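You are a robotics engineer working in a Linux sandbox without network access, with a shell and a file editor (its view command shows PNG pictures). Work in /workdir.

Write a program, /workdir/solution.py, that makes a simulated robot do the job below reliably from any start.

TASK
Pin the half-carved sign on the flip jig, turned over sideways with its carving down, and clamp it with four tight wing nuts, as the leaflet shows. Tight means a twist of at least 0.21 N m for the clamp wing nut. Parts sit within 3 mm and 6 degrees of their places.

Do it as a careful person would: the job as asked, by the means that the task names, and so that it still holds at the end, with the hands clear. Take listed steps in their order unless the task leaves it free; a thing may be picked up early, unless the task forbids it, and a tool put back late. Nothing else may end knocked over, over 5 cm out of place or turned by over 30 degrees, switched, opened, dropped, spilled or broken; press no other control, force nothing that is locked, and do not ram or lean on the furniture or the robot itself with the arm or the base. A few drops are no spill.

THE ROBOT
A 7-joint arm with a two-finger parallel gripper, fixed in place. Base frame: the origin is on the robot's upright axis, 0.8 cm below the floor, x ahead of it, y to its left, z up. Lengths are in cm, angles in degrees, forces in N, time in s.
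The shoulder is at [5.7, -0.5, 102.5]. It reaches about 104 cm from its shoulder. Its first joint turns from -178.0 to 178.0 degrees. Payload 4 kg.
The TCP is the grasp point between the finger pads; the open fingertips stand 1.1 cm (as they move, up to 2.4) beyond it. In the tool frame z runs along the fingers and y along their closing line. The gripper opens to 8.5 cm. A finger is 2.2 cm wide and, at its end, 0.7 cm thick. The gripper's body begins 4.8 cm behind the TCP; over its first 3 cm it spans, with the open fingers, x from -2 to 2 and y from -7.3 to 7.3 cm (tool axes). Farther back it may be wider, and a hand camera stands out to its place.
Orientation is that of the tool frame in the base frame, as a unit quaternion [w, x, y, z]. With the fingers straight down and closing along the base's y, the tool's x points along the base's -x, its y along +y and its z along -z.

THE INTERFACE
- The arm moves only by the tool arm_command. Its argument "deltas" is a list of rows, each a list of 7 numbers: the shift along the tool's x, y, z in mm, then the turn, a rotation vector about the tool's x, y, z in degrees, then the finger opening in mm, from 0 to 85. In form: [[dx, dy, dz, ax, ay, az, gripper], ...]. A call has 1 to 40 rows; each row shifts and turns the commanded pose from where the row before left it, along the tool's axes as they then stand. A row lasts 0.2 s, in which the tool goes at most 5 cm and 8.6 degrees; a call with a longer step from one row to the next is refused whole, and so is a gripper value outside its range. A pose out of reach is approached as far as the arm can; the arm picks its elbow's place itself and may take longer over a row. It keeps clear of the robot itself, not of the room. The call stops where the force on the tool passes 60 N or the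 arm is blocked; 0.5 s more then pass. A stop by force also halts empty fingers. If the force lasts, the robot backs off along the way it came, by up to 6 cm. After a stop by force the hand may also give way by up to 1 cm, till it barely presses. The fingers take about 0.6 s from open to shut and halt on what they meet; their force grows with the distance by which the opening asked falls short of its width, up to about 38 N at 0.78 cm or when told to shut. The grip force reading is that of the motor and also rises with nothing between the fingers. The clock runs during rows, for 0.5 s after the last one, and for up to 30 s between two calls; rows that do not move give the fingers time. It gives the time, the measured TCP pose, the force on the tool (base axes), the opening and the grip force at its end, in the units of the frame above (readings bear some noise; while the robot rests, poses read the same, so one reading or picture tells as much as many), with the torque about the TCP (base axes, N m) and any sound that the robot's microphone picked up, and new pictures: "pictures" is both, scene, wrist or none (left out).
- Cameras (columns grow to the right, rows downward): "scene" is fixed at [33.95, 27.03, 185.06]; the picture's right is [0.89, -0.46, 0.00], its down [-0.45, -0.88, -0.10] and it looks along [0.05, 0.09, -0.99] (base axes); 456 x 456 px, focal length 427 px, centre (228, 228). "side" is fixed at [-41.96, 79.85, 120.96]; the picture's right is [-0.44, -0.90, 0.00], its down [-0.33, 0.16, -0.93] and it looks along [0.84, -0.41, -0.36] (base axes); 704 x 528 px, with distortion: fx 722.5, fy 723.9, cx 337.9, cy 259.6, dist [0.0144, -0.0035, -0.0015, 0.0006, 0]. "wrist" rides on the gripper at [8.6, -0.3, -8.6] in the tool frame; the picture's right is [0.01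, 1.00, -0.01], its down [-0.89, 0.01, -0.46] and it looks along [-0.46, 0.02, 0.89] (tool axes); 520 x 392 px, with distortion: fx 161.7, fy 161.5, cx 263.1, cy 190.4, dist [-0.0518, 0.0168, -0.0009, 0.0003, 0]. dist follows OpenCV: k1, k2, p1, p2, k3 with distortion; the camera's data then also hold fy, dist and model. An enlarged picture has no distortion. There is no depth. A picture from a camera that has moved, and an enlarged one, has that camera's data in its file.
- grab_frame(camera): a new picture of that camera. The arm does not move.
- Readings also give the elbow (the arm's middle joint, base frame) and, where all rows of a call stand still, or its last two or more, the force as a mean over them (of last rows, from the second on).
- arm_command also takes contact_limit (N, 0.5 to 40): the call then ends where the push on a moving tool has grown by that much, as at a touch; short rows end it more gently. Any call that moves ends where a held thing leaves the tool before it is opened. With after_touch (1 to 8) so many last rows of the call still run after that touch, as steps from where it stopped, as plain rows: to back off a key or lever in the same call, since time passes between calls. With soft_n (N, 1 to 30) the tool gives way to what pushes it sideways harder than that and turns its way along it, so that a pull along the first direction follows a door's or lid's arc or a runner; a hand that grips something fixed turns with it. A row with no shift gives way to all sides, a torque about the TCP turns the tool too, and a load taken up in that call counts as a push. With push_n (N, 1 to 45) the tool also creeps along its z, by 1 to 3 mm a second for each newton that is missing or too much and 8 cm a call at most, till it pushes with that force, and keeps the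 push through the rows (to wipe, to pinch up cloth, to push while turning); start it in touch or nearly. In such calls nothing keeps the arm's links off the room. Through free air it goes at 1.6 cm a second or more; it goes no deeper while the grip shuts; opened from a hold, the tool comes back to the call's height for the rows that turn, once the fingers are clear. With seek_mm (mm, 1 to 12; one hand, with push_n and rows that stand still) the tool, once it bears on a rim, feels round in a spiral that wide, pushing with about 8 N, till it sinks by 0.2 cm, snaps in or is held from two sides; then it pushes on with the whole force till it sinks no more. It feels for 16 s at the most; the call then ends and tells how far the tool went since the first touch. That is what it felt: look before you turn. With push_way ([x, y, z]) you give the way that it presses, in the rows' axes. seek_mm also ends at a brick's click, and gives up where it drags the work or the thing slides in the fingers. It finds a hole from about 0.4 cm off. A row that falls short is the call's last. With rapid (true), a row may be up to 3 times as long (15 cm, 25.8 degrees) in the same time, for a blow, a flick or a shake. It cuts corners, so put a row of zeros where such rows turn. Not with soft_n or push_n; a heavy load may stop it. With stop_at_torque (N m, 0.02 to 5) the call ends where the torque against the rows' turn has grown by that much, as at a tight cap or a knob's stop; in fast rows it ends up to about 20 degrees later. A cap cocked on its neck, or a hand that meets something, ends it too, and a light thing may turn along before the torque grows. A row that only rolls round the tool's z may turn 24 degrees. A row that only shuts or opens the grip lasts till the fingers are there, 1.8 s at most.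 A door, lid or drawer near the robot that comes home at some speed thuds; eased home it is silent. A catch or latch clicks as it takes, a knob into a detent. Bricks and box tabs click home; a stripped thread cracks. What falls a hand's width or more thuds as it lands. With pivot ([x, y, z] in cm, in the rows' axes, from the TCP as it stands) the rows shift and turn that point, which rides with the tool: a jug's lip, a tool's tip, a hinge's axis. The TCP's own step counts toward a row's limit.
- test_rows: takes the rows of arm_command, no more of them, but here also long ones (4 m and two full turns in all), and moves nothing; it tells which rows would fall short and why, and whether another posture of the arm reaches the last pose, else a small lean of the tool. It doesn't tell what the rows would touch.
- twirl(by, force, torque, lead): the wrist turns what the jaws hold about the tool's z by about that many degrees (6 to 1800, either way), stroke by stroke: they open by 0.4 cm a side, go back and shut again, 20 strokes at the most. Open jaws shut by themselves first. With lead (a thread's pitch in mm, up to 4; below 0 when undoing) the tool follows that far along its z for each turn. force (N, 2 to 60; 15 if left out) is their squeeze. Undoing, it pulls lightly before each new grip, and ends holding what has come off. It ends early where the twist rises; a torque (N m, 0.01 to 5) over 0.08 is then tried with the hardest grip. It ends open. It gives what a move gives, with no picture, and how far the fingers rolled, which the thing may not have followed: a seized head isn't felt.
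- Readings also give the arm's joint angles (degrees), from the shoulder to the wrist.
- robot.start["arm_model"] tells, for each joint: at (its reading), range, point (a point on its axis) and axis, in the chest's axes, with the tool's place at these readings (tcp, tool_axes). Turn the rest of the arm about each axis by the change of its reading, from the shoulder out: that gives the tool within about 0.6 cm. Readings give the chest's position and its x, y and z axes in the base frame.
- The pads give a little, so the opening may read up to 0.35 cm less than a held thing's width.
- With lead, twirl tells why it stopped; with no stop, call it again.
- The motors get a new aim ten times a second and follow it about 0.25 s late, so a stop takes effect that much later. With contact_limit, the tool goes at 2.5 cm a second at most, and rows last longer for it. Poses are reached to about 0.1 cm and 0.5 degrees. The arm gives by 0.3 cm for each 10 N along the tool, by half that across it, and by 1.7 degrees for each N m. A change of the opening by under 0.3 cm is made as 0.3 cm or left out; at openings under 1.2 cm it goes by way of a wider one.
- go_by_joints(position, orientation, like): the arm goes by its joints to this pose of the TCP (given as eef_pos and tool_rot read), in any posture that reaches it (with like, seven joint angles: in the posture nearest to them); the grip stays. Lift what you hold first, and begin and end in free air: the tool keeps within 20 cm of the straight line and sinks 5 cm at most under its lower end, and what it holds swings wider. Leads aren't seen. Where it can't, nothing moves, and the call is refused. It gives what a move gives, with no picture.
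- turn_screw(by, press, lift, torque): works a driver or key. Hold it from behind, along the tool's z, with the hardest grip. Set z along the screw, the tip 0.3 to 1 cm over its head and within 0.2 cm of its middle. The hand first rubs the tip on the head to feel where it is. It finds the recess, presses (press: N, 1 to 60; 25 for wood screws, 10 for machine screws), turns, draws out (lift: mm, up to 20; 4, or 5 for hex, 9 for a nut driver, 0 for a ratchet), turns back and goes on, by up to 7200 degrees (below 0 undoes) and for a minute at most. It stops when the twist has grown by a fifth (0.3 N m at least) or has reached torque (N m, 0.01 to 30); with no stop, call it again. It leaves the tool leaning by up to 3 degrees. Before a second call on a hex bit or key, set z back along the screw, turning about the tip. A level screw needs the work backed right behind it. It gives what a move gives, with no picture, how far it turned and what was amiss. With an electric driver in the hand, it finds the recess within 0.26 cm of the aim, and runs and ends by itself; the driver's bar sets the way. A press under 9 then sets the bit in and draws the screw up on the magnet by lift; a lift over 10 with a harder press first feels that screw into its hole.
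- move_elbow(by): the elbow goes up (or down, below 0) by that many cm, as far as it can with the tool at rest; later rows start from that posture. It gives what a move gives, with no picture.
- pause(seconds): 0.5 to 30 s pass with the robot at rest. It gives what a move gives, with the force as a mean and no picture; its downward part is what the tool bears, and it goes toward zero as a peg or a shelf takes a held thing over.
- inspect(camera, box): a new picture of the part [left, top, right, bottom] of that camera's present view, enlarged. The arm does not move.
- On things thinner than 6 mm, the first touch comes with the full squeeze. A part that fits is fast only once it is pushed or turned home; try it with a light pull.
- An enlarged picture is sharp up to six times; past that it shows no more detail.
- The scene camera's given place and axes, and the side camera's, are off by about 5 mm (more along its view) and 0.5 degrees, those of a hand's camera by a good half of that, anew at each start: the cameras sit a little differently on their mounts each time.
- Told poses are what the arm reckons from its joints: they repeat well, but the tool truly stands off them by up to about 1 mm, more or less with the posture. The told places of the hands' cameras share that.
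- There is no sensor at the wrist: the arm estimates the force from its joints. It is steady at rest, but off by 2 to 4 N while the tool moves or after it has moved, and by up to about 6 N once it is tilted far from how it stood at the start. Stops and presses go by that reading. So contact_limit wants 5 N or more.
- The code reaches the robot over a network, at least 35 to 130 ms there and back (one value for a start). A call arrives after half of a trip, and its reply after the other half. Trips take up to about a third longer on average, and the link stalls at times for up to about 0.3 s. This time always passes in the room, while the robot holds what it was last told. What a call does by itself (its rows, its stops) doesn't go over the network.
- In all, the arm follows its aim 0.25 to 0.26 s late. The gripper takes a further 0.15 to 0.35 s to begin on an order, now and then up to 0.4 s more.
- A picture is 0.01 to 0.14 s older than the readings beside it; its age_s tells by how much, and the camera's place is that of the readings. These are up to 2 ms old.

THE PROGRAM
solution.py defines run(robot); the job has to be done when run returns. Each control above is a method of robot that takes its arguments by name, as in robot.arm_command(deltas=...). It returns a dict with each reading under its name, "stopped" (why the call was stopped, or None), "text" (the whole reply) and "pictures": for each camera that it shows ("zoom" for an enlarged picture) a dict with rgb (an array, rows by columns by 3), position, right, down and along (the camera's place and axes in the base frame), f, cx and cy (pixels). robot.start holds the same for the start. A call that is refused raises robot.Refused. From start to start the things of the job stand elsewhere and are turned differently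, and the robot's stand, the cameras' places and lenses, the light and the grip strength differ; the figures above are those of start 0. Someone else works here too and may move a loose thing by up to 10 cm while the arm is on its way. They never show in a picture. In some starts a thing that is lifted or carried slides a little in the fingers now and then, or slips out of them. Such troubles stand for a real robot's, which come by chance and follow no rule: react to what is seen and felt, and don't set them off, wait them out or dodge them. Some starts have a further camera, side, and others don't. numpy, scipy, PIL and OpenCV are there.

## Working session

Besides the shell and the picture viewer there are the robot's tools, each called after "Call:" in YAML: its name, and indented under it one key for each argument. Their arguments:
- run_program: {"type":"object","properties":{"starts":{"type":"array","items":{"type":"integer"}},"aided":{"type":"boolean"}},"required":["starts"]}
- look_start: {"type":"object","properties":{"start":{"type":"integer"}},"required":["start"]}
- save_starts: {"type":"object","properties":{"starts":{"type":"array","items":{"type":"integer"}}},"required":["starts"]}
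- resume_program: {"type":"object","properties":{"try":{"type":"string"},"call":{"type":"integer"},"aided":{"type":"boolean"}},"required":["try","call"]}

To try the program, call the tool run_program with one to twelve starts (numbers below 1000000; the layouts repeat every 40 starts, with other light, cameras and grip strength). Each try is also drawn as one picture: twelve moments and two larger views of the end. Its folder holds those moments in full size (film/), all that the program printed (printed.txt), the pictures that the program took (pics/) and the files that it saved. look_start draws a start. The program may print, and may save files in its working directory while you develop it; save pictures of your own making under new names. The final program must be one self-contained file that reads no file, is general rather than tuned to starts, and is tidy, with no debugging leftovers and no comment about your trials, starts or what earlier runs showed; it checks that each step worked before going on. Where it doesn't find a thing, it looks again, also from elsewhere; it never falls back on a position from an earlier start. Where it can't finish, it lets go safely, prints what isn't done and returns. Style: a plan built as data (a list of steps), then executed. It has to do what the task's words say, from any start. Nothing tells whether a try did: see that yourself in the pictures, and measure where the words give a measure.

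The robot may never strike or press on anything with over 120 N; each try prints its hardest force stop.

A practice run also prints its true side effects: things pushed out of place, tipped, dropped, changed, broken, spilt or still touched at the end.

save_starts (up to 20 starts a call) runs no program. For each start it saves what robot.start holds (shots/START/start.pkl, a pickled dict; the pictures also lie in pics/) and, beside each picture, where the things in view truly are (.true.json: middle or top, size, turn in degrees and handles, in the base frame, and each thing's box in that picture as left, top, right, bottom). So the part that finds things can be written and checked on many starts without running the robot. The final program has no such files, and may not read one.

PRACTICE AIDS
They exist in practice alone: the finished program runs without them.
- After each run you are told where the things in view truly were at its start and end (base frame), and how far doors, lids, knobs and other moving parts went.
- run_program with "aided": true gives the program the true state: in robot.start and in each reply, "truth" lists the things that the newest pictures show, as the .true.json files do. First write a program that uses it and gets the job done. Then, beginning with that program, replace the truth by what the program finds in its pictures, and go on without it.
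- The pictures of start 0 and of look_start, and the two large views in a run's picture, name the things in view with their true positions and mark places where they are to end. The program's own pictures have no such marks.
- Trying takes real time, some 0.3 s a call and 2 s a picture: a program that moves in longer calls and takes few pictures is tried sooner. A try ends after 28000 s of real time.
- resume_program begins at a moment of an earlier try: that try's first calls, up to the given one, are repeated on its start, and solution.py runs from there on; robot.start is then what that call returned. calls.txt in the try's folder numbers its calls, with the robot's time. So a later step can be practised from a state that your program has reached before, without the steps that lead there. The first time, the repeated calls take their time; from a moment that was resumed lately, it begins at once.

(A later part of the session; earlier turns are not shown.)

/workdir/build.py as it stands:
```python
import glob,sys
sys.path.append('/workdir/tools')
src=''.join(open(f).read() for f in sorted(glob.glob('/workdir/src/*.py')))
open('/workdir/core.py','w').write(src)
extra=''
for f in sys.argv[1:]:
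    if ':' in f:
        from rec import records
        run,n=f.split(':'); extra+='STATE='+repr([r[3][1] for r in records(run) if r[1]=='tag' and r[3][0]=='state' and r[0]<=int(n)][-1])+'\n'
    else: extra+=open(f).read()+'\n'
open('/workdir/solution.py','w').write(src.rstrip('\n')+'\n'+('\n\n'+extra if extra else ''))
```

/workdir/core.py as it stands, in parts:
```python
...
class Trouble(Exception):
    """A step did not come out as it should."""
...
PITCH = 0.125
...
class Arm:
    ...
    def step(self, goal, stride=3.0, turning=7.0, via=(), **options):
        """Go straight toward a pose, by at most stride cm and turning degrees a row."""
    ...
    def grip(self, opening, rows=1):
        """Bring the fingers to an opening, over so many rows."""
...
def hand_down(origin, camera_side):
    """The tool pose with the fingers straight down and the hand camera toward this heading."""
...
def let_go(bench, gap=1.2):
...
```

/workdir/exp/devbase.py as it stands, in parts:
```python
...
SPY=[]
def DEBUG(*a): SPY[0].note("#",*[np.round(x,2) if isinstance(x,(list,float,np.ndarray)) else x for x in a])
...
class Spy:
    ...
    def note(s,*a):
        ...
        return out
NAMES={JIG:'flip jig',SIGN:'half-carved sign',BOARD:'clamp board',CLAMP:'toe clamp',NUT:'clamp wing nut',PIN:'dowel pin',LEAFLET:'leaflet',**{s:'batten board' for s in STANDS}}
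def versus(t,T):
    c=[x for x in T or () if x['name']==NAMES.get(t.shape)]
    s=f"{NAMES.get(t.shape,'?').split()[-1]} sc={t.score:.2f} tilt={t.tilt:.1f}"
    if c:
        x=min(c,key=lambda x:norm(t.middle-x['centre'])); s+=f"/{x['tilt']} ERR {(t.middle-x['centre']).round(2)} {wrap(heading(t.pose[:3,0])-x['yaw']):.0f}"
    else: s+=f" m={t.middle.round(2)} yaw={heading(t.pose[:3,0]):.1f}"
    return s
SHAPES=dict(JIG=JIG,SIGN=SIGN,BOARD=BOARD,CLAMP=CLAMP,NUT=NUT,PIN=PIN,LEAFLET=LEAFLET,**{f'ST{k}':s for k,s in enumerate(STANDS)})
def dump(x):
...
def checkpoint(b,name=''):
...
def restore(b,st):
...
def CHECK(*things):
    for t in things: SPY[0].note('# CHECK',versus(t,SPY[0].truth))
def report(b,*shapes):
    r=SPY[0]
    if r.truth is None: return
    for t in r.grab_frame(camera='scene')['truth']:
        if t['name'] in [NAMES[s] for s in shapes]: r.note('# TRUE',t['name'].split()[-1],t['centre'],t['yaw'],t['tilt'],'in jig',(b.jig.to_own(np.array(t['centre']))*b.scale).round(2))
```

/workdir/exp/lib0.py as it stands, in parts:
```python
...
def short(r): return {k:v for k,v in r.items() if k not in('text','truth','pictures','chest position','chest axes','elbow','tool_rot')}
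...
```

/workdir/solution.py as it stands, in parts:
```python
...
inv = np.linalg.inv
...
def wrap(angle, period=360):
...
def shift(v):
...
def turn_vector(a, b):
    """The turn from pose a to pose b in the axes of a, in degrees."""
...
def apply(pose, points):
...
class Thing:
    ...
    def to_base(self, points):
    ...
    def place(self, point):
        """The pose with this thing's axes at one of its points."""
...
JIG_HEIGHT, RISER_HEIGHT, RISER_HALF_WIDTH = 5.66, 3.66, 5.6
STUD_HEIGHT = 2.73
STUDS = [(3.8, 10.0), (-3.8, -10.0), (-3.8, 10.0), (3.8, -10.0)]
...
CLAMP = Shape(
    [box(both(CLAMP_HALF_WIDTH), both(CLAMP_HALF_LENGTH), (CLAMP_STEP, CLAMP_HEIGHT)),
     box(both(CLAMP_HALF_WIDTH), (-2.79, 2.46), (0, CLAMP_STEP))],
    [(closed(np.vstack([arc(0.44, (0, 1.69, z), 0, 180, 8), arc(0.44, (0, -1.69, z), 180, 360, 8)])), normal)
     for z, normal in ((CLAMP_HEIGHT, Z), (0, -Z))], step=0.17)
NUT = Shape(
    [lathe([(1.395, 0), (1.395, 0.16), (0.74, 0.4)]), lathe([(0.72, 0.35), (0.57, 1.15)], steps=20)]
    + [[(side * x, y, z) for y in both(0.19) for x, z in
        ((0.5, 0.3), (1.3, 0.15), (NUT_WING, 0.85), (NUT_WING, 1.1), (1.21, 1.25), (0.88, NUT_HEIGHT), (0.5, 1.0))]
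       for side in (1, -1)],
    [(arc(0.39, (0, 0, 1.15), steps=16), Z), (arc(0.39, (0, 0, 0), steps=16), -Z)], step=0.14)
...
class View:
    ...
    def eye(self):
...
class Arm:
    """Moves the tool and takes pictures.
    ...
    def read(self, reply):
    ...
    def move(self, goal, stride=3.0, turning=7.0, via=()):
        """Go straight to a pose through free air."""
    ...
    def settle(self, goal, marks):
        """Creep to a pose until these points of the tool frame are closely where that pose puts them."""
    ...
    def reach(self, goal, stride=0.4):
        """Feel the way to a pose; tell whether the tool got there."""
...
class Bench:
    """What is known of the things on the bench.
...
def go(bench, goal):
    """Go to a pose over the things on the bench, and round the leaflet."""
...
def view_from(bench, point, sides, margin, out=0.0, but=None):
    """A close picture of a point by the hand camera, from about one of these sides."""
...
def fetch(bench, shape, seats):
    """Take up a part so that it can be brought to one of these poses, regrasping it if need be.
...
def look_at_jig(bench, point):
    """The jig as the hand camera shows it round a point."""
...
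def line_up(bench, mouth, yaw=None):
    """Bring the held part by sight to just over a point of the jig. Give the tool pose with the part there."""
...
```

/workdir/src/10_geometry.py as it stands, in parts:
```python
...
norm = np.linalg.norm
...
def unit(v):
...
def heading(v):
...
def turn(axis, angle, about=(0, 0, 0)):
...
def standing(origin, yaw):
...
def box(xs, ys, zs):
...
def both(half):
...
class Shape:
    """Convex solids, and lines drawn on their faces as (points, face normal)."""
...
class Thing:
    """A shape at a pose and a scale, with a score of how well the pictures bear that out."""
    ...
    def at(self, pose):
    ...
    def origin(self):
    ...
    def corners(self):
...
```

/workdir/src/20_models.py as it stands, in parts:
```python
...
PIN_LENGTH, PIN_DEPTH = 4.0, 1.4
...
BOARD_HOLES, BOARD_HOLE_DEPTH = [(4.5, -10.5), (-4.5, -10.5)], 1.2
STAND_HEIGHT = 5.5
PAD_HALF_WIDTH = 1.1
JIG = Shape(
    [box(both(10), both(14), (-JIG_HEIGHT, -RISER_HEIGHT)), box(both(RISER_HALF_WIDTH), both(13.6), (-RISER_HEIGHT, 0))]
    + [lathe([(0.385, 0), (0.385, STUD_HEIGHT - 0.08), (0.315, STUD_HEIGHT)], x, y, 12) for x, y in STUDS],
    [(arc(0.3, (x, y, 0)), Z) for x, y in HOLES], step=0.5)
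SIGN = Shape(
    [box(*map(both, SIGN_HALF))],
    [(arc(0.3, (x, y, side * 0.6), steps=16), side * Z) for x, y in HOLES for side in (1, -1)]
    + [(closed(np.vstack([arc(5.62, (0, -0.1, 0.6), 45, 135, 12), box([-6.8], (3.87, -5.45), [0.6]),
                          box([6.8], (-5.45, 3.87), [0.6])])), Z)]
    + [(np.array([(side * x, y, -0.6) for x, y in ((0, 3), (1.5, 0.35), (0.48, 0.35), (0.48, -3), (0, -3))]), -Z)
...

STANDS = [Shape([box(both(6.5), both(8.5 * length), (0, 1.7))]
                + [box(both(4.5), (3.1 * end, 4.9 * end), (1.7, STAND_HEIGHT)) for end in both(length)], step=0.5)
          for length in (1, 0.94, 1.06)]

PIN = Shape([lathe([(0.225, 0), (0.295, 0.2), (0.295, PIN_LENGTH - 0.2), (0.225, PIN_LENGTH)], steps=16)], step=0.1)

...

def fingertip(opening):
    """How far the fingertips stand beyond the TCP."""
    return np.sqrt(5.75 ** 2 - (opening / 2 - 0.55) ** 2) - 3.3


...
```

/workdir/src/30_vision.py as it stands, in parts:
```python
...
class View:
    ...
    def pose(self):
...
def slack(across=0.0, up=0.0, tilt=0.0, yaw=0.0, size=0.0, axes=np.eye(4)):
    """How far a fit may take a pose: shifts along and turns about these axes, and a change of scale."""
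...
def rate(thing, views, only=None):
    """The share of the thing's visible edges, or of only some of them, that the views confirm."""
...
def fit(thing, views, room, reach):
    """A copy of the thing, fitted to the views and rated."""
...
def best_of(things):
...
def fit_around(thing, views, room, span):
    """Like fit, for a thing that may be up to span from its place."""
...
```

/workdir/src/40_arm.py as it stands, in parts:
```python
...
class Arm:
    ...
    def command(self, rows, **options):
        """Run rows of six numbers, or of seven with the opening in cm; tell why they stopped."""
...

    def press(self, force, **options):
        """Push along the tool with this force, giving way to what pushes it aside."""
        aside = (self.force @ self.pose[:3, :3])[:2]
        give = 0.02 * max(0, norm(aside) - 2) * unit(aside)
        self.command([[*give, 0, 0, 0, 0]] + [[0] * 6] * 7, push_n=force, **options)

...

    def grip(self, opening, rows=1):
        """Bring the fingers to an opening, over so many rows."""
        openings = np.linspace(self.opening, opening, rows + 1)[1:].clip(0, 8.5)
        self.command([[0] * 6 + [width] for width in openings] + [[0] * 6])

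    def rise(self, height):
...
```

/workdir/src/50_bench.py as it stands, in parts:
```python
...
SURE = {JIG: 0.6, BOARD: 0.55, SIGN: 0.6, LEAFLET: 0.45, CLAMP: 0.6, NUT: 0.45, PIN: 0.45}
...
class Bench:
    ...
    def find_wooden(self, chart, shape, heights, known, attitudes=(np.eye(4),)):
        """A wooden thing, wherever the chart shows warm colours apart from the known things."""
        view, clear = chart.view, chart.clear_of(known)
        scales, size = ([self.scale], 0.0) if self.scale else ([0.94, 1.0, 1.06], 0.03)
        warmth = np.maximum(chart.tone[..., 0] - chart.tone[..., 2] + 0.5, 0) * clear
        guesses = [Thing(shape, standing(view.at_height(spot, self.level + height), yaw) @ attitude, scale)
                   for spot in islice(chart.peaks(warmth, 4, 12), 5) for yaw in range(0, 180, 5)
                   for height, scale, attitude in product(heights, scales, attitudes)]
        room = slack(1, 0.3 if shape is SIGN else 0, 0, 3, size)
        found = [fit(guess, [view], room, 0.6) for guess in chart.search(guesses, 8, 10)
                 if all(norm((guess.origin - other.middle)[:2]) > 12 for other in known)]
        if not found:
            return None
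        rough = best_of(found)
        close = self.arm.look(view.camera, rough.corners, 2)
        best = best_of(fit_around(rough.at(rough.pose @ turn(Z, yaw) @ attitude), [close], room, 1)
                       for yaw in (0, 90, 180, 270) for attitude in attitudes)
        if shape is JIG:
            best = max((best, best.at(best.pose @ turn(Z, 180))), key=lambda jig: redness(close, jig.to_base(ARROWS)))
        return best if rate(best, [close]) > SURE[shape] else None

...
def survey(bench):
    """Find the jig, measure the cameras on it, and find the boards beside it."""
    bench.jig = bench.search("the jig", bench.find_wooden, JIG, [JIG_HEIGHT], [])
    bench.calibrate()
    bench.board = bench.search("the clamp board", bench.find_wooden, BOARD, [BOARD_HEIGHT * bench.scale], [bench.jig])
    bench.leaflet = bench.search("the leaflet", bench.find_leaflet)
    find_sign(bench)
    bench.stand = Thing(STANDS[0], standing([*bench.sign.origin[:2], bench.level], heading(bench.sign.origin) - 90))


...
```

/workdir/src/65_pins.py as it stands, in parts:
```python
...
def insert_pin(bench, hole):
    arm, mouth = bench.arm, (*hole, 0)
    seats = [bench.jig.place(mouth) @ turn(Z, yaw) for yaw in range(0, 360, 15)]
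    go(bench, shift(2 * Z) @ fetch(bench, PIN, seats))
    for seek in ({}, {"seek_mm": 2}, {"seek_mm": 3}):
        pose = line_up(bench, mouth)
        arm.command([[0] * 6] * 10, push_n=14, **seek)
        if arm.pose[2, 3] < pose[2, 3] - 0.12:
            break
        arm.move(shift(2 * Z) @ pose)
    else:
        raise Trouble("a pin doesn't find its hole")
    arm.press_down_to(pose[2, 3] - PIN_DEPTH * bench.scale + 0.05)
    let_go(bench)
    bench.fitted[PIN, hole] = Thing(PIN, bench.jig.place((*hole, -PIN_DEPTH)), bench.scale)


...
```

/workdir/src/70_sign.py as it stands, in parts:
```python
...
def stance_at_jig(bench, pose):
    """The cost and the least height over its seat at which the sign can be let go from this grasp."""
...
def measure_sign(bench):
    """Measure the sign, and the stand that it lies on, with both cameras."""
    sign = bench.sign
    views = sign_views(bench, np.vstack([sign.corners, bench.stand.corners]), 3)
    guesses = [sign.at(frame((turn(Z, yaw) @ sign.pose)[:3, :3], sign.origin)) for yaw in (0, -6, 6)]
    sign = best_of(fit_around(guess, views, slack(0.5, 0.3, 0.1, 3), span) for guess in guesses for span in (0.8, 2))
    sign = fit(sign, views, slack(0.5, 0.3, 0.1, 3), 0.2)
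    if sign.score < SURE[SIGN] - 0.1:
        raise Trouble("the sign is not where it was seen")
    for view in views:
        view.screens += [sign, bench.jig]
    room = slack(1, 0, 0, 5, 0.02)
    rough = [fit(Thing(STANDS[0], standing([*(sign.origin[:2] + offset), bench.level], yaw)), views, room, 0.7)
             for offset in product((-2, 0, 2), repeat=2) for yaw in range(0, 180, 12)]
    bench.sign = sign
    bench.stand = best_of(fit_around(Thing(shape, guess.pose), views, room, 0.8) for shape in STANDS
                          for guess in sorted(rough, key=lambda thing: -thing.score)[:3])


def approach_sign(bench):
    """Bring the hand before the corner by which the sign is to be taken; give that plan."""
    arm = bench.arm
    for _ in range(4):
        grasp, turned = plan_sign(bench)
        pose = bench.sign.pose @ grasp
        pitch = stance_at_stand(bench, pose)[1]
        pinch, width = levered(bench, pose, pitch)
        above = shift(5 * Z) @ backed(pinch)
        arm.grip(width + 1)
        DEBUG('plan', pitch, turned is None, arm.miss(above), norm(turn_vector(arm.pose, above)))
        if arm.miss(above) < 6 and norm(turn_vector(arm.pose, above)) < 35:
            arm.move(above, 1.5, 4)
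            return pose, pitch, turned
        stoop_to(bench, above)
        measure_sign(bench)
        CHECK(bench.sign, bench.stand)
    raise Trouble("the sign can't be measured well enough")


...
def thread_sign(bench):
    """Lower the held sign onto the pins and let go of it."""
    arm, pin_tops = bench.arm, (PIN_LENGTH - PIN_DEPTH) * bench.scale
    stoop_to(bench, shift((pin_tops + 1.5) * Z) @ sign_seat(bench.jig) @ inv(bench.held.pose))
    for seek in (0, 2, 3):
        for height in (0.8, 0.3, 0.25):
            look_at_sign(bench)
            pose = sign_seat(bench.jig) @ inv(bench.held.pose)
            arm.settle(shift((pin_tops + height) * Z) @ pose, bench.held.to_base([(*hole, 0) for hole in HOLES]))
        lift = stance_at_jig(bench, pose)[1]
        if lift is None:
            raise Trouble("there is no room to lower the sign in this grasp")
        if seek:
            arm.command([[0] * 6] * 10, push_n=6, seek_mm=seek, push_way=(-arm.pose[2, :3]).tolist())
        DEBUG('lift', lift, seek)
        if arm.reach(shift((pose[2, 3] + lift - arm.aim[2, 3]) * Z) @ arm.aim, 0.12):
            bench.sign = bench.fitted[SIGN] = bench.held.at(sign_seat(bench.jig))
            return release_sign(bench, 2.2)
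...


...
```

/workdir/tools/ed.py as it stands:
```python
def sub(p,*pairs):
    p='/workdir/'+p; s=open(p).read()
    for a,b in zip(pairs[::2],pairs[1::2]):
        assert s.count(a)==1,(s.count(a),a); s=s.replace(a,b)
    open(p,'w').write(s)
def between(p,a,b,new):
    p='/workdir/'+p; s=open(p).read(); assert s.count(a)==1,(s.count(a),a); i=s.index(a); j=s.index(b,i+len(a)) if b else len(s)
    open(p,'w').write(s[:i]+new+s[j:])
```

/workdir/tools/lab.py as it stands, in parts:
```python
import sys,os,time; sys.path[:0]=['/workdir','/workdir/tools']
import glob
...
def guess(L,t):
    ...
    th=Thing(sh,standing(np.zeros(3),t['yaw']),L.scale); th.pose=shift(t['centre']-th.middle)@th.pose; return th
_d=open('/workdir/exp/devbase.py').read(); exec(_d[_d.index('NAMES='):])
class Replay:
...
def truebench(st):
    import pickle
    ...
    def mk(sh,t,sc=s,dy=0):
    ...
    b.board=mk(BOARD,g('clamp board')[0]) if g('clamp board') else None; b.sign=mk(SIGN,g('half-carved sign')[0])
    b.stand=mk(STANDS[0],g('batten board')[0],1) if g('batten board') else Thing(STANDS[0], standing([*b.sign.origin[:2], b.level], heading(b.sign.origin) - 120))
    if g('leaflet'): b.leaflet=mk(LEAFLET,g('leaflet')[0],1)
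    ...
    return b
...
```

View /workdir/view/m.png

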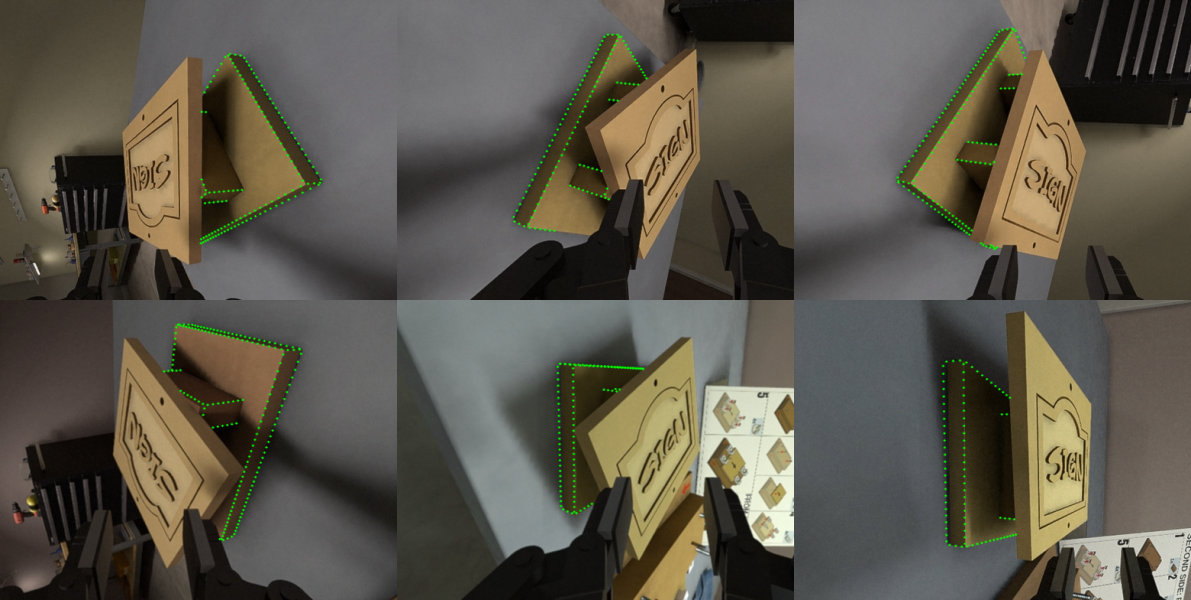

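```bash
cd /workdir && cat > /tmp/e.py <<'E'
import sys; sys.path.append('/workdir/tools')
from ed import *
between('src/20_models.py','STANDS = [','PIN = Shape','')
sub('src/20_models.py','STAND_HEIGHT = 5.5','STAND_HEIGHT = 5.7','def fingertip(','''def stand_shape(height, width=1.0, length=1.0):
    """The board with the two battens on which the sign lies."""
    solids = [box(both(6.5), both(8.5), (0, 0.31))] + [box(both(4.5), (3.1 * end, 4.9 * end), (0.31, 1)) for end in (1, -1)]
    return Shape([solid * (width, length, height) for solid in solids], step=0.5)


def fingertip(''')
sub('src/50_bench.py','''    bench.stand = Thing(STANDS[0], standing([*bench.sign.origin[:2], bench.level], heading(bench.sign.origin) - 90))
''','''    x, y, _ = bench.sign.origin
    bench.stand = Thing(stand_shape(STAND_HEIGHT), standing((x, y, bench.level), heading(bench.leaflet.pose[:3, 0])))
''','''        best = best_of(fit_around(rough.at(rough.pose @ turn(Z, yaw) @ attitude), [close], room, 1)
                       for yaw in (0, 90, 180, 270) for attitude in attitudes)
        if shape is JIG:
''','''        ways = [fit_around(rough.at(rough.pose @ turn(Z, yaw) @ attitude), [close], room, 1)
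                for yaw in (0, 90, 180, 270) for attitude in attitudes]
        best = best_of(ways)
        if shape is SIGN:
            best = max(ways, key=lambda sign: rate(sign, [close], SIGN.drawn))
        if shape is JIG:
''')
between('src/70_sign.py','    room = slack(1, 0, 0, 5, 0.02)','def approach_sign','''    room, height = slack(1, 0, 0, 5), sign.corners[:, 2].min() - bench.level
    shapes = [stand_shape(height, *sizes) for sizes in product((1, 0.945, 1.055), repeat=2)]
    rough = [fit(Thing(shapes[0], standing([*(sign.origin[:2] + offset), bench.level], yaw)), views, room, 0.7)
             for offset in product((-2, 0, 2), repeat=2) for yaw in range(0, 180, 12)]
    guesses = [bench.stand, *sorted(rough, key=lambda thing: -thing.score)[:6]]
    stand = best_of(fit(Thing(shape, guess.pose), views, room, 0.5) for shape in shapes for guess in guesses)
    bench.sign, bench.stand = sign, fit_around(stand, views, room, 1)


''')
sub('src/70_sign.py','''    sign = best_of(fit_around(guess, views, slack(0.5, 0.3, 0.1, 3), span) for guess in guesses for span in (0.8, 2))
    sign = fit(sign, views, slack(0.5, 0.3, 0.1, 3), 0.2)
    if sign.score < SURE[SIGN] - 0.1:''','''    sign = best_of(fit_around(guess, views, slack(0.5, 0.3, 0.1, 3), 2) for guess in guesses)
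    if rate(sign, views, SIGN.drawn) < SURE[SIGN]:''',
'''        lift = stance_at_jig(bench, pose)[1]
        if lift is None:
            raise Trouble("there is no room to lower the sign in this grasp")
''','''        lift = stance_at_jig(bench, pose)[1] or pin_tops - 0.7
''')
sub('exp/devbase.py',",**{s:'batten board' for s in STANDS}","",",**{f'ST{k}':s for k,s in enumerate(STANDS)}","","NAMES.get(t.shape)]","NAMES.get(t.shape,'batten board')]")
sub('tools/lab.py',"mk(STANDS[0],","mk(stand_shape(5.7),","Thing(STANDS[0],","Thing(stand_shape(5.7),")
between('src/40_arm.py','    def press(self, force','    def grip','''    def giving_way(self):
        """The shift along the tool's x and y that eases what pushes it aside."""
        aside = (self.force @ self.pose[:3, :3])[:2]
        return 0.03 * max(0, norm(aside) - 2) * unit(aside)

    def press(self, force):
        self.command([[*self.giving_way(), 0, 0, 0, 0]] + [[0] * 6] * 7, push_n=force)

    def press_down_to(self, height):
        """Push ever harder until the tool has sunk to a height, then ease off; tell how far it falls short."""
        for force in (10, 20, 30, 38, 45):
            self.press(force)
            if self.pose[2, 3] < height:
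                break
        for _ in range(12):
            if self.pose[2, 3] > height and 30 < self.force[2] < 52:
                self.command([[*self.giving_way(), 0.2, 0, 0, 0]] + [[0] * 6] * 3)
        for force in (22, 6):
            if self.force[2] > force + 6:
                self.press(force)
        return self.pose[2, 3] - height

''')
sub('src/65_pins.py','''    arm.press_down_to(pose[2, 3] - PIN_DEPTH * bench.scale + 0.05)
    let_go(bench)
''','''    if arm.pose[2, 3] > pose[2, 3] - 0.7:
        arm.press(22)
    arm.press(6)
    let_go(bench)
    arm.rise(pose[2, 3] + 3.5)
''')
E
python3 /tmp/e.py; grep -l twi runs/*/log.txt; grep -h "twi" runs/01[0-4]*/log.txt | cut -c1-330 | head -12
```

```text
(no output)
```

```bash
cd /workdir && grep -c twirl runs/00[2-9]*/calls.txt | grep -v ":0"; grep -h -B1 -A1 "twirl" runs/006_start1/calls.txt | cut -c1-200 | head -14; grep -h -i "twirl\|rolled" runs/006_start1/printed.txt | cut -c1-700 | head -8
```

```text
runs/006_start1/calls.txt:4
57 78.1 s inspect
58 101.6 s twirl
59 101.7 s grab_frame
--
63 102.2 s grab_frame
64 164.3 s twirl
65 164.4 s grab_frame
--
69 165.0 s grab_frame
70 226.4 s twirl
71 226.5 s grab_frame
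--
75 227.0 s grab_frame
76 299.9 s twirl
{'stopped': None, 'clock': 101.6, 'eef_pos': [32.96, 27.87, 85.79], 'ft_force': [-0.1, 0.4, -0.1], 'mean force': [-0.14, 0.44, -0.15], 'ft_torque': [-0.1, -0.1, -0.09], 'width': 4.53, 'finger_force': 0.0, 'joint angles': [81.3, 32.5, 50.8, 114.5, -33.4, 49.0, -150.6], 'fingers rolled': 360.0, 'strokes': 3}  26.082792282104492
{'stopped': None, 'clock': 164.3, 'eef_pos': [32.97, 27.8, 85.58], 'ft_force': [-0.6, -0.6, 0.1], 'mean force': [-0.67, -0.49, 0.05], 'ft_torque': [0.07, -0.17, -0.1], 'width': 4.53, 'finger_force': 0.1, 'joint angles': [90.5, 42.0, 70.1, 115.2, -48.1, 59.1, -175.4], 'fingers rolled': 760.0, 'strokes': 5}  59.42369747161865
{'stopped': None, 'clock': 226.4, 'eef_pos': [32.94, 27.8, 85.35], 'ft_force': [-0.2, -0.3, 1.0], 'mean force': [-0.31, -0.18, 1.13], 'ft_torque': [-0.02, -0.08, -0.12], 'width': 4.53, 'finger_force': 0.0, 'joint angles': [90.1, 41.5, 69.2, 115.8, -48.4, 57.9, -175.4], 'fingers rolled': 720.0, 'strokes': 5}  56.94229507446289
{'stopped': 'the grip shut on nothing', 'clock': 299.9, 'eef_pos': [32.97, 27.76, 85.16], 'ft_force': [1.7, 0.6, 0.3], 'mean force': [1.64, 0.77, 0.68], 'ft_torque': [-0.13, 0.55, -0.08], 'width': 1.36, 'finger_force': 43.3, 'joint angles': [65.0, 27.3, 27.3, 115.2, -20.0, 41.5, -66.5], 'fingers rolled': 630.0, 'strokes': 5}  70.03186559677124
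```

```bash
cd /workdir && cat > src/75_clamps.py <<'E'
# ---------------------------------------------------------------- clamps

def clamp_yaw(stud):
    """The turn against the jig that points a clamp's long toe at the sign."""
    return 180 if stud[1] > 0 else 0


def look_at_fitted(bench, key):
    """Measure a part on the jig together with the jig; give its pose against the jig."""
    part = bench.fitted[key]
    side = heading(bench.arm.pose[:3, 0])
    view = view_from(bench, part.middle, [side], part.radius + 1, but=part)
    seen = fit_around(part, [view], slack(0.4, 0.02, 0.5, 5), 0.6)
    bench.fitted[key] = seen.at(seen.pose)
    jig = look_at_jig(bench, seen.origin)
    bench.fitted[key] = seen
    return inv(jig.pose) @ seen.pose


def fit_clamp(bench, stud):
    """Put a clamp over a stud, with its long toe on the sign."""
    arm, size = bench.arm, bench.scale
    mouth = np.array([*stud, STUD_HEIGHT]) + 0.45 * np.sign(stud[1]) * Y
    go(bench, shift(2 * Z) @ fetch(bench, CLAMP, [bench.jig.place(mouth) @ turn(Z, clamp_yaw(stud))]))
    for seek in (0, 2, 3):
        pose = line_up(bench, mouth, clamp_yaw(stud))
        CHECK(bench.held.at(arm.pose @ bench.held.pose), bench.jig)
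        if seek:
            arm.command([[0] * 6] * 10, push_n=8, seek_mm=seek)
        floor = pose[2, 3] - STUD_HEIGHT * size
        arm.reach(shift((floor + 0.2 - arm.aim[2, 3]) * Z) @ arm.aim, 0.2)
        if arm.pose[2, 3] < floor + 0.6:
            break
        arm.move(shift(2 * Z) @ pose, 0.6)
    else:
        raise Trouble("a clamp doesn't go over its stud")
    target = bench.jig.to_base((stud[0], stud[1] + 0.08 * np.sign(stud[1]), 0))
    lengthwise = bench.jig.pose[:3, 1]
    ahead = (target - apply(arm.pose, bench.held.origin)) @ lengthwise
    arm.settle(shift(ahead * lengthwise + (floor + 0.12 - arm.pose[2, 3]) * Z) @ arm.pose, [bench.held.origin])
    bench.fitted[CLAMP, stud] = bench.held.at(bench.jig.place((*stud, 0)) @ turn(Z, clamp_yaw(stud)))
    let_go(bench)
    off = inv(standing(np.array([*stud, 0]) * size, clamp_yaw(stud))) @ look_at_fitted(bench, (CLAMP, stud))
    DEBUG('clamp', seek, bench.fitted[CLAMP, stud].score, off[:3, 3], turn_vector(np.eye(4), off))


E
cat > exp/t_clamp.py <<'E'
def run(robot):
    r=Spy(robot); a=Arm(r); b=Bench(a); restore(b,STATE)
    for stud in STUDS:
        fit_clamp(b,stud); checkpoint(b,'clamp')
    report(b,CLAMP,JIG)
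    stud=STUDS[0]; mouth=(*stud,STUD_HEIGHT)
    go(b, shift(2*Z)@fetch(b,NUT,[b.jig.place(mouth)@turn(Z,y) for y in range(0,360,15)]))
    pose=line_up(b,mouth); CHECK(b.held.at(a.pose@b.held.pose)); b.pose=pose; checkpoint(b,'nut over')
E
python3 - <<'E'
import sys; sys.path.append('/workdir/tools')
from ed import *
between('exp/devbase.py','def report(b',None,'''def report(b,*shapes,camera='scene'):
    r=SPY[0]
    if r.truth is None: return
    T=r.grab_frame(camera=camera)['truth']; J=[t for t in T if t['name']=='flip jig']
    P=inv(standing([*J[0]['centre'][:2],J[0]['foot_top_z'][0]+JIG_HEIGHT*b.scale],heading(b.jig.pose[:3,0]))) if J else inv(b.jig.pose)
    for t in T:
        p=apply(P,t['centre'])/b.scale
        if t['name'] in [NAMES[s] for s in shapes] and (abs(p[0])<9 and abs(p[1])<14): r.note('# TRUE',t['name'].split()[-1],p.round(2) if t not in J else (t['centre']-b.jig.middle).round(2),round(wrap(t['yaw']-heading(b.jig.pose[:3,0]))),t['tilt'],{k:v for k,v in t.items() if k not in('name','centre','yaw','tilt','size','foot_top_z','box')} or '')
''')
E
python3 build.py exp/devbase.py 020_start19:191 exp/t_clamp.py; sed -i 's/^if k==.S.: return SHAPES\[x\[1\]\]/&/' solution.py; python3 - <<'E'
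s=open('/workdir/solution.py').read(); import re
s=re.sub(r"\('S', 'ST\d'\)","('S',[s.tolist() for s in stand_shape(6.2).solids])",s); open('/workdir/solution.py','w').write(s)
E
tail -n 3 runs/020_start19/calls.txt
```

```text
189 308.2 s arm_command
190 309.1 s arm_command
191 309.2 s grab_frame
```

Call:
resume_program:
  try: "020_start19"
  call: 190
  aided: true

```text
start 19: the program ran to its end; ended at 492 s after 148 calls; force stops 0; side effects: flip nut0 is still touched; picture: runs/021_start19/film.png
truly, at the start (base frame, cm): flip jig middle [28.9, 46.0, 77.9], turned 137.0 degrees; half-carved sign middle [4.8, 55.2, 80.4], turned 71.0 degrees; dowel pin middle [40.2, 25.8, 76.2], turned 17.0 degrees; dowel pin middle [48.0, 20.7, 76.2], turned 85.0 degrees; toe clamp middle [52.4, 39.5, 76.4], turned -18.0 degrees; toe clamp middle [56.6, 17.2, 74.6], turned -42.0 degrees; toe clamp middle [54.8, 49.8, 74.6], turned -128.0 degrees; toe clamp middle [52.0, 27.9, 76.4], turned 92.0 degrees; clamp wing nut middle [39.9, 22.6, 76.0], turned 84.0 degrees; clamp wing nut middle [35.4, 25.3, 76.0], turned -151.0 degrees; clamp wing nut middle [63.1, 27.5, 74.3], turned -122.0 degrees; clamp wing nut middle [60.3, 33.5, 76.0], turned -127.0 degrees; clamp board middle [50.0, 32.3, 74.5], turned -33.0 degrees
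truly, at the end (base frame, cm): flip jig middle [29.3, 45.8, 77.9], turned 136.0 degrees; half-carved sign middle [29.3, 45.8, 80.0], turned -44.0 degrees; dowel pin middle [34.0, 50.8, 80.0], turned 22.0 degrees; dowel pin middle [24.6, 40.9, 80.0], turned 123.0 degrees; toe clamp middle [39.4, 50.7, 80.4], turned -44.0 degrees; toe clamp middle [25.0, 35.6, 80.4], turned 136.0 degrees; toe clamp middle [33.6, 56.1, 80.4], turned -43.0 degrees; toe clamp middle [19.3, 41.1, 80.4], turned 137.0 degrees; clamp wing nut middle [19.4, 41.0, 83.1], turned 166.0 degrees; clamp wing nut middle [35.4, 25.3, 76.0], turned -151.0 degrees; clamp wing nut middle [63.1, 27.5, 74.3], turned -122.0 degrees; clamp wing nut middle [60.3, 33.5, 76.0], turned -127.0 degrees; batten board middle [5.6, 56.5, 76.7], turned -45.0 degrees; clamp board middle [50.0, 32.3, 74.5], turned -33.0 degrees; leaflet middle [46.4, 74.1, 86.9], turned -41.0 degrees
```

```bash
cd /workdir && cat > tools/notes.sh <<'E'
for d in "$@"; do echo "== $d"; grep "#" runs/$d/log.txt | sed 's/ cam .*//; s/  */ /g; s/# //; s/\[ /[/g; s/ \]/]/g' | cut -c1-130 | tr '\n' ';'; echo; done
E
cat > tools/calls.sh <<'E'
awk -v a=$2 -v b=$3 '{n=substr($1,2)+0; if(n>=a&&n<=b)print}' runs/$1/log.txt | sed "s/  */ /g; s/ q \[[^]]*\]//; s/t=\([0-9]*\)[0-9./]*/t\1/; s/ \. / /; s/[,']//g; s/{stops so far[^}]*}//; s/contact_limit: /cl/; s/stopped in row/!/" | cut -c1-${4:-150}
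E
bash tools/notes.sh 021_start19; bash tools/calls.sh 021_start19 20 33
```

```text
== 021_start19
[24] CHECK clamp sc=0.00 tilt=0.2/1 ERR [0.04 -0.11 0.] -179;[24] CHECK jig sc=0.00 tilt=0.0/0 ERR [0.04 0.09 -0.04] 1;[32] clamp 0 0.89 [0.01 -0.01 -0.01] [0.32 -0.03 0.4];[32] STATE clamp;[55] CHECK clamp sc=0.00 tilt=0.2/0 ERR [-0. -0.03 -0.01] 180;[55] CHECK jig sc=0.00 tilt=0.0/0 ERR [0.06 -0.01 -0.04] 1;[62] clamp 0 0.96 [-0.02 -0.16 -0.] [-0.46 -0.02 0.12];[62] STATE clamp;[84] CHECK clamp sc=0.00 tilt=0.2/0 ERR [0.09 0.05 0.02] 180;[84] CHECK jig sc=0.00 tilt=0.0/0 ERR [0.08 0.09 -0.04] 1;[91] clamp 0 0.94 [0.05 -0.04 -0.03] [-0.08 -0.07 -0.2];[91] STATE clamp;[115] CHECK clamp sc=0.00 tilt=0.1/0 ERR [0.04 -0.03 -0.07] -179;[115] CHECK jig sc=0.00 tilt=0.0/0 ERR [0.13 -0.02 -0.04] 1;[124] clamp 0 0.96 [0.09 -0.07 -0.02] [-0.48 -0.01 0.23];[124] STATE clamp;[125] TRUE jig [-0.13 0.03 0.04] -1 0 ;[125] TRUE clamp [-3.83 -10.14 0.9] 179 0 ;[125] TRUE clamp [-3.75 10. 0.9] -1 0 ;[125] TRUE clamp [3.82 -10.07 0.9] -180 0 ;[125] TRUE clamp [3.89 9.93 0.9] 0 0 ;[148] CHECK nut sc=0.00 tilt=0.4/2 ERR [0.02 0.03 0.01] 1;[148] STATE nut over;
[20] arm 1 t334 [19.08 40.71 87.03] F [-0.1 -0.1 -0.9] M [0.09 0.0 -0.04] w 3.04 
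[23] arm 3 t336 [19.04 40.77 85.66] F [0.3 -0.5 -0.7] M [0.15 0.01 0.02] w 3.04 
[24] arm 1 t337 [19.09 40.78 85.22] F [0.4 -0.7 -0.8] M [0.08 -0.03 0.09] w 3.04 
[24] # CHECK clamp sc=0.00 tilt0 ERR [ 0.04 -0.11 0. ] -179
[24] # CHECK jig sc=0.00 tilt0 ERR [ 0.04 0.09 -0.04] 1
[25] arm 15 {cl7} t340 [19.11 40.74 82.42] F [1.2 -1.0 -1.2] M [0.16 0.1 0.04] w 3.04 
[26] arm 1 t341 [19.42 41.1 82.24] F [1.0 -1.7 -1.6] M [0.32 0.06 0.05] w 3.04 
[27] arm 1 t342 [19.41 41.07 82.35] F [1.2 -1.3 -2.0] M [0.24 0.09 0.04] w 3.04 
[28] arm 2 t343 [19.41 41.07 82.36] F [1.1 -1.3 -1.7] M [0.24 0.07 0.05] w 4.28 
[29] arm 4 t344 [19.39 41.03 85.87] F [0.1 -0.6 -2.8] M [0.06 0.01 -0.1] w 4.28 
[30] arm 1 t345 [19.42 41.02 87.92] F [-0.3 -0.5 -1.8] M [0.07 0.09 -0.04] w 4.28 
[32] # clamp 0 0.89 [ 0.01 -0.01 -0.01] [ 0.32 -0.03 0.4 ]
[32] # STATE clamp
[33] arm 2 t347 [19.43 41.02 87.87] F [-0.5 -0.4 -1.9] M [0.08 0.06 -0.04] w 7.01 
```

```bash
cd /workdir && tail -n 2 runs/021_start19/calls.txt; cat > exp/t_nut.py <<'E'
def run(robot):
    r=Spy(robot); a=Arm(r); b=Bench(a); restore(b,STATE); s=b.scale
    def rep(): report(b,NUT,JIG,camera='wrist')
    stud=STUDS[0]; top=b.jig.to_base((*stud,STUD_HEIGHT)); DEBUG(b.pose[:3,3],top,b.held.origin,a.joints)
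    a.press(5); rep()
    n=int(min(200,a.joints[6]+165)/8)
    a.command([[0,0,0,0,0,8]]*n,push_n=5,pivot=b.held.origin.tolist()); rep()
    a.command([[0,0,-.15,0,0,0]]*2+[[0]*6]*3); a.command([[0,0,-.15,0,0,0]]*2+[[0]*6]*3); a.command([[0,0,-.15,0,0,0]]*2+[[0]*6]*3); rep()
    a.command([[0,0,.2,0,0,0]]*3); a.grip(4.2); b.held=None
    wings=heading(a.pose[:3,1]); done=n*8/360
    back=90 if a.joints[6]>-100 else 270
    a.command([[0,0,0,0,0,-22.5]]*(back*4//90))
    def fork(): return hand_down(top+(0.55*s+fingertip(1.6)-min(done*PITCH,.78)*s)*Z,side)
    side=wings if abs(wrap(wings-heading(a.pose[:3,0])))<45 else wings+180
    for k in range(10):
        a.step(fork()); a.grip(1.65)
        st=a.command([[0,0,PITCH*s/16,0,0,22.5]]*8,stop_at_torque=.3); done+=.5
        if k in(0,1,5,9): rep()
        a.grip(4.2); a.command([[0,0,0,0,0,-22.5]]*8)
    a.step(fork()); b.done=done; checkpoint(b,'run down')
    for k in range(5):
        a.step(fork()); a.grip(1.65)
        for j in range(9):
            a.command([[0,0,0,0,0,5]]*4+[[0]*6]*2)
            DEBUG(k,j,a.torque[2],a.opening,round(a.joints[6]))
        done+=.5; rep()
        a.grip(4.2); a.command([[0,0,0,0,0,-22.5]]*8)
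E
python3 build.py exp/devbase.py 021_start19:148 exp/t_nut.py
```

```text
337 490.8 s arm_command
338 491.6 s arm_command
```

Call:
resume_program:
  try: "021_start19"
  call: 338
  aided: true

```text
start 19: the program ran to its end; ended at 732 s after 138 calls; force stops 0; side effects: flip nut0 is still touched; picture: runs/022_start19/film.png
truly, at the start (base frame, cm): flip jig middle [28.9, 46.0, 77.9], turned 137.0 degrees; half-carved sign middle [4.8, 55.2, 80.4], turned 71.0 degrees; dowel pin middle [40.2, 25.8, 76.2], turned 17.0 degrees; dowel pin middle [48.0, 20.7, 76.2], turned 85.0 degrees; toe clamp middle [52.4, 39.5, 76.4], turned -18.0 degrees; toe clamp middle [56.6, 17.2, 74.6], turned -42.0 degrees; toe clamp middle [54.8, 49.8, 74.6], turned -128.0 degrees; toe clamp middle [52.0, 27.9, 76.4], turned 92.0 degrees; clamp wing nut middle [39.9, 22.6, 76.0], turned 84.0 degrees; clamp wing nut middle [35.4, 25.3, 76.0], turned -151.0 degrees; clamp wing nut middle [63.1, 27.5, 74.3], turned -122.0 degrees; clamp wing nut middle [60.3, 33.5, 76.0], turned -127.0 degrees; clamp board middle [50.0, 32.3, 74.5], turned -33.0 degrees
truly, at the end (base frame, cm): flip jig middle [28.1, 46.2, 77.9], turned 124.0 degrees; half-carved sign middle [28.1, 46.2, 80.0], turned -56.0 degrees; dowel pin middle [33.7, 50.0, 80.0], turned 10.0 degrees; dowel pin middle [22.4, 42.4, 80.0], turned 110.0 degrees; toe clamp middle [38.9, 48.8, 80.4], turned -56.0 degrees; toe clamp middle [21.8, 37.2, 80.4], turned 124.0 degrees; toe clamp middle [34.5, 55.2, 80.4], turned -56.0 degrees; toe clamp middle [17.3, 43.6, 80.4], turned 125.0 degrees; clamp wing nut middle [17.3, 43.6, 82.1], turned 26.0 degrees; clamp wing nut middle [35.4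, 25.4, 76.0], turned -151.0 degrees; clamp wing nut middle [63.1, 27.5, 74.3], turned -122.0 degrees; clamp wing nut middle [60.3, 33.4, 76.0], turned -128.0 degrees; batten board middle [5.6, 56.5, 76.7], turned -45.0 degrees; clamp board middle [50.1, 32.3, 74.5], turned -34.0 degrees; leaflet middle [46.4, 74.1, 86.9], turned -41.0 degrees
```

```bash
cd /workdir && bash tools/notes.sh 022_start19; bash tools/calls.sh 022_start19 1 27 | grep -v "#"; grep -i "sound\|crack\|stopped" runs/022_start19/log.txt | cut -c1-250 | head
```

```text
== 022_start19
[2] [19.38 41.06 84.8] [19.39 41.04 82.21] [-0.1 -0.01 2.61] [64.6 30.2 -10.8 107.4 9.2 41.1 -4.1];[4] TRUE jig [-0.08 -0.03 0.04] 0 0 ;[4] TRUE nut [3.73 9.94 3.12] 31 0 ;[6] TRUE jig [-0.08 -0.03 0.04] 0 0 ;[6] TRUE nut [3.73 9.94 3.12] -129 0 ;[10] TRUE jig [-0.08 -0.13 0.24] 1 1 ;[10] TRUE nut [3.73 9.94 3.41] -130 1 ;[17] TRUE jig [-0.08 -0.13 0.04] 1 0 ;[17] TRUE nut [3.8 10.01 3.03] 78 0 ;[23] TRUE jig [-0.08 -0.13 0.04] 1 0 ;[23] TRUE nut [3.8 10.01 3.03] -106 0 ;[44] TRUE jig [-0.08 -0.13 0.04] 1 0 ;[44] TRUE nut [3.8 10.01 2.74] -106 0 ;[65] TRUE jig [-0.08 -0.13 0.04] 1 0 ;[65] TRUE nut [3.8 10.01 2.54] -36 0 ;[68] STATE run down;[71] 0 0 0.82 3.04 55;[72] 0 1 0.91 3.04 38;[73] 0 2 0.54 2.91 22;[74] 0 3 0.0 1.8 4;[75] 0 4 0.01 1.71 0;[76] 0 5 -0.01 1.64 -15;[77] 0 6 0.06 1.64 -32;[78] 0 7 0.09 1.64 -47;[79] 0 8 0.47 1.95 -62;[80] TRUE jig [0.22 -0.53 0.04] -5 0 ;[80] TRUE nut [4.74 9.58 2.54] -69 0 ;[85] 1 0 1.26 2.85 41;[86] 1 1 1.41 2.94 23;[87] 1 2 1.15 3.04 4;[88] 1 3 0.59 3.01 -14;[89] 1 4 -1.21 2.33 -35;[90] 1 5 -0.19 1.64 -50;[91] 1 6 -0.09 1.55 -66;[92] 1 7 -0.02 1.55 -82;[93] 1 8 0.19 1.61 -98;[94] TRUE jig [0.12 -0.83 0.04] -5 0 ;[94] TRUE nut [4.67 9.51 2.54] -100 0 ;[99] 2 0 1.23 2.2 39;[100] 2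 1 0.95 2.29 20;[101] 2 2 0.32 2.05 0;[102] 2 3 -0.07 1.64 -12;[103] 2 4 0.15 1.64 -29;[104] 2 5 0.15 1.64 -47;[105] 2 6 0.19 1.64 -64;[106] 2 7 0.07 1.64 -80;[107] 2 8 -0.03 1.64 -97;[108] TRUE jig [-0.28 -0.13 0.04] -9 0 ;[108] TRUE nut [5.35 9.22 2.54] -107 0 ;[113] 3 0 0.14 1.64 36;[114] 3 1 -0.02 1.64 18;[115] 3 2 0.05 1.64 0;[116] 3 3 -0.05 1.64 -19;[117] 3 4 -0.01 1.64 -36;[118] 3 5 0.07 1.64 -53;[119] 3 6 0.05 1.64 -71;[120] 3 7 0.03 1.64 -87;[121] 3 8 0.01 1.64 -104;[122] TRUE jig [-1.08 -0.03 0.04] -11 0 ;[122] TRUE nut [5.69 9.14 2.54] -109 0 ;[127] 4 0 0.03 1.64 35;[128] 4 1 -0.01 1.64 16;[129] 4 2 0.06 1.64 -3;[130] 4 3 -0.04 1.64 -21;[131] 4 4 0.05 1.64 -39;[132] 4 5 0.0 1.64 -57;[133] 4 6 -0.01 1.64 -74;[134] 4 7 0.04 1.64 -92;[135] 4 8 0.01 1.64 -108;[136] TRUE jig [-1.28 0.27 0.04] -12 0 ;[136] TRUE nut [5.75 8.94 2.54] -110 0 ;
[3] arm 8 {push_n: 5} t493 [19.4 41.09 84.76] F [0.7 -1.6 5.1] M [-0.06 0.87 0.05] w 3.01 
[5] arm 20 {push_n: 5 pivot: [-0.10322349619340798 -0.006836398524821874 2.605628983868911]} t498 [19.37 40.91 84.67] F [-0.5 -0.8 3.2] M [-0.23 0.06 
[7] arm 5 t500 [19.38 40.91 84.67] F [3.1 3.0 -6.5] M [-0.37 0.59 0.09] w 3.01 
[8] arm 5 t502 [19.32 40.78 84.78] F [-0.8 -0.7 -8.8] M [-0.12 0.26 0.02] w 3.01 
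[9] arm 5 t503 [19.39 40.84 85.01] F [3.2 0.7 -11.5] M [-0.28 0.28 -0.03] w 3.01 
[11] arm 3 t504 [19.26 40.83 84.67] F [-0.3 -0.6 -6.4] M [-0.03 -0.04 0.13] w 3.01 
[12] arm 2 t507 [19.26 40.82 84.67] F [-0.1 0.1 -0.9] M [0.06 0.0 0.16] w 4.25 
[13] arm 12 t511 [19.41 40.84 84.73] F [1.6 -0.9 -1.2] M [0.13 0.24 -0.02] w 4.25 
[14] arm 1 t512 [19.43 41.06 85.22] F [1.4 -1.2 -1.7] M [0.16 0.12 0.01] w 4.25 
[15] arm 2 t513 [19.42 41.06 85.21] F [1.3 -1.3 -1.6] M [0.17 0.11 0.01] w 1.64 
[16] arm 8 {stop_at_torque: 0.3} t517 [19.45 41.03 85.16] F [-0.5 -1.2 -2.0] M [0.1 -0.13 -0.1] w 1.64 
[18] arm 2 t518 [19.45 41.04 85.16] F [-0.7 -0.8 -2.4] M [0.08 -0.1 -0.11] w 4.25 
[19] arm 8 t521 [19.47 41.06 85.19] F [1.0 -0.4 -1.9] M [0.08 0.15 0.02] w 4.25 
[20] arm 1 t522 [19.43 41.06 85.07] F [0.8 -0.6 -1.5] M [0.16 0.05 0.01] w 4.25 
[21] arm 2 t523 [19.35 41.07 85.08] F [0.9 -0.6 -1.2] M [0.15 0.07 0.02] w 1.64 
[22] arm 8 {stop_at_torque: 0.3} t526 [19.3 41.04 85.02] F [-0.7 -0.2 -1.4] M [-0.1 -0.12 0.04] w 1.64 
[24] arm 2 t528 [19.33 41.02 85.0] F [-0.3 -0.1 -1.4] M [-0.09 -0.03 -0.01] w 4.25 
[25] arm 8 t531 [19.47 41.07 85.05] F [0.4 0.3 -2.3] M [-0.02 0.11 -0.04] w 4.25 
[26] arm 1 t531 [19.41 41.05 85.02] F [0.3 -0.3 -2.4] M [0.01 0.07 -0.01] w 4.25 
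[27] arm 2 t533 [19.4 41.01 85.03] F [-0.8 -0.4 -2.2] M [-0.03 -0.12 -0.03] w 1.64 
[64]    . arm 8 {'stop_at_torque': 0.3} t=606.9/124 [19.29, 41.04, 84.51] F [0.5, 0.4, -2.1] M [-0.07, -0.06, -0.07] w 1.61 q [74, 31, 4, 106, -3, 43, 7] stopped in row 6: the torque grew by the amount asked; the commanded p 
[75]    . arm 6  t=625.7/155 [19.13, 40.96, 84.55] F [0.1, 0.4, -2.2] M [-0.15, 0.12, 0.01] w 1.71 q [45, 38, -40, 105, 31, 49, 0] stopped in row 2: the held thing left the tool; the commanded pose is  
[90]    . arm 6  t=652.8/200 [18.91, 40.84, 84.41] F [-0.2, -0.4, -0.3] M [0.16, 0.07, -0.19] w 1.64 q [35, 48, -61, 105, 48, 59, -50] stopped in row 6: the held thing left the tool; the commanded pose is  
[102]    . arm 6  t=671.8/232 [19.44, 40.44, 84.41] F [0.6, -0.4, -1.0] M [-0.1, -0.05, -0.07] w 1.64 q [30, 56, -74, 104, 58, 70, -12] stopped in row 4: the held thing left the tool; the commanded pose is  
```

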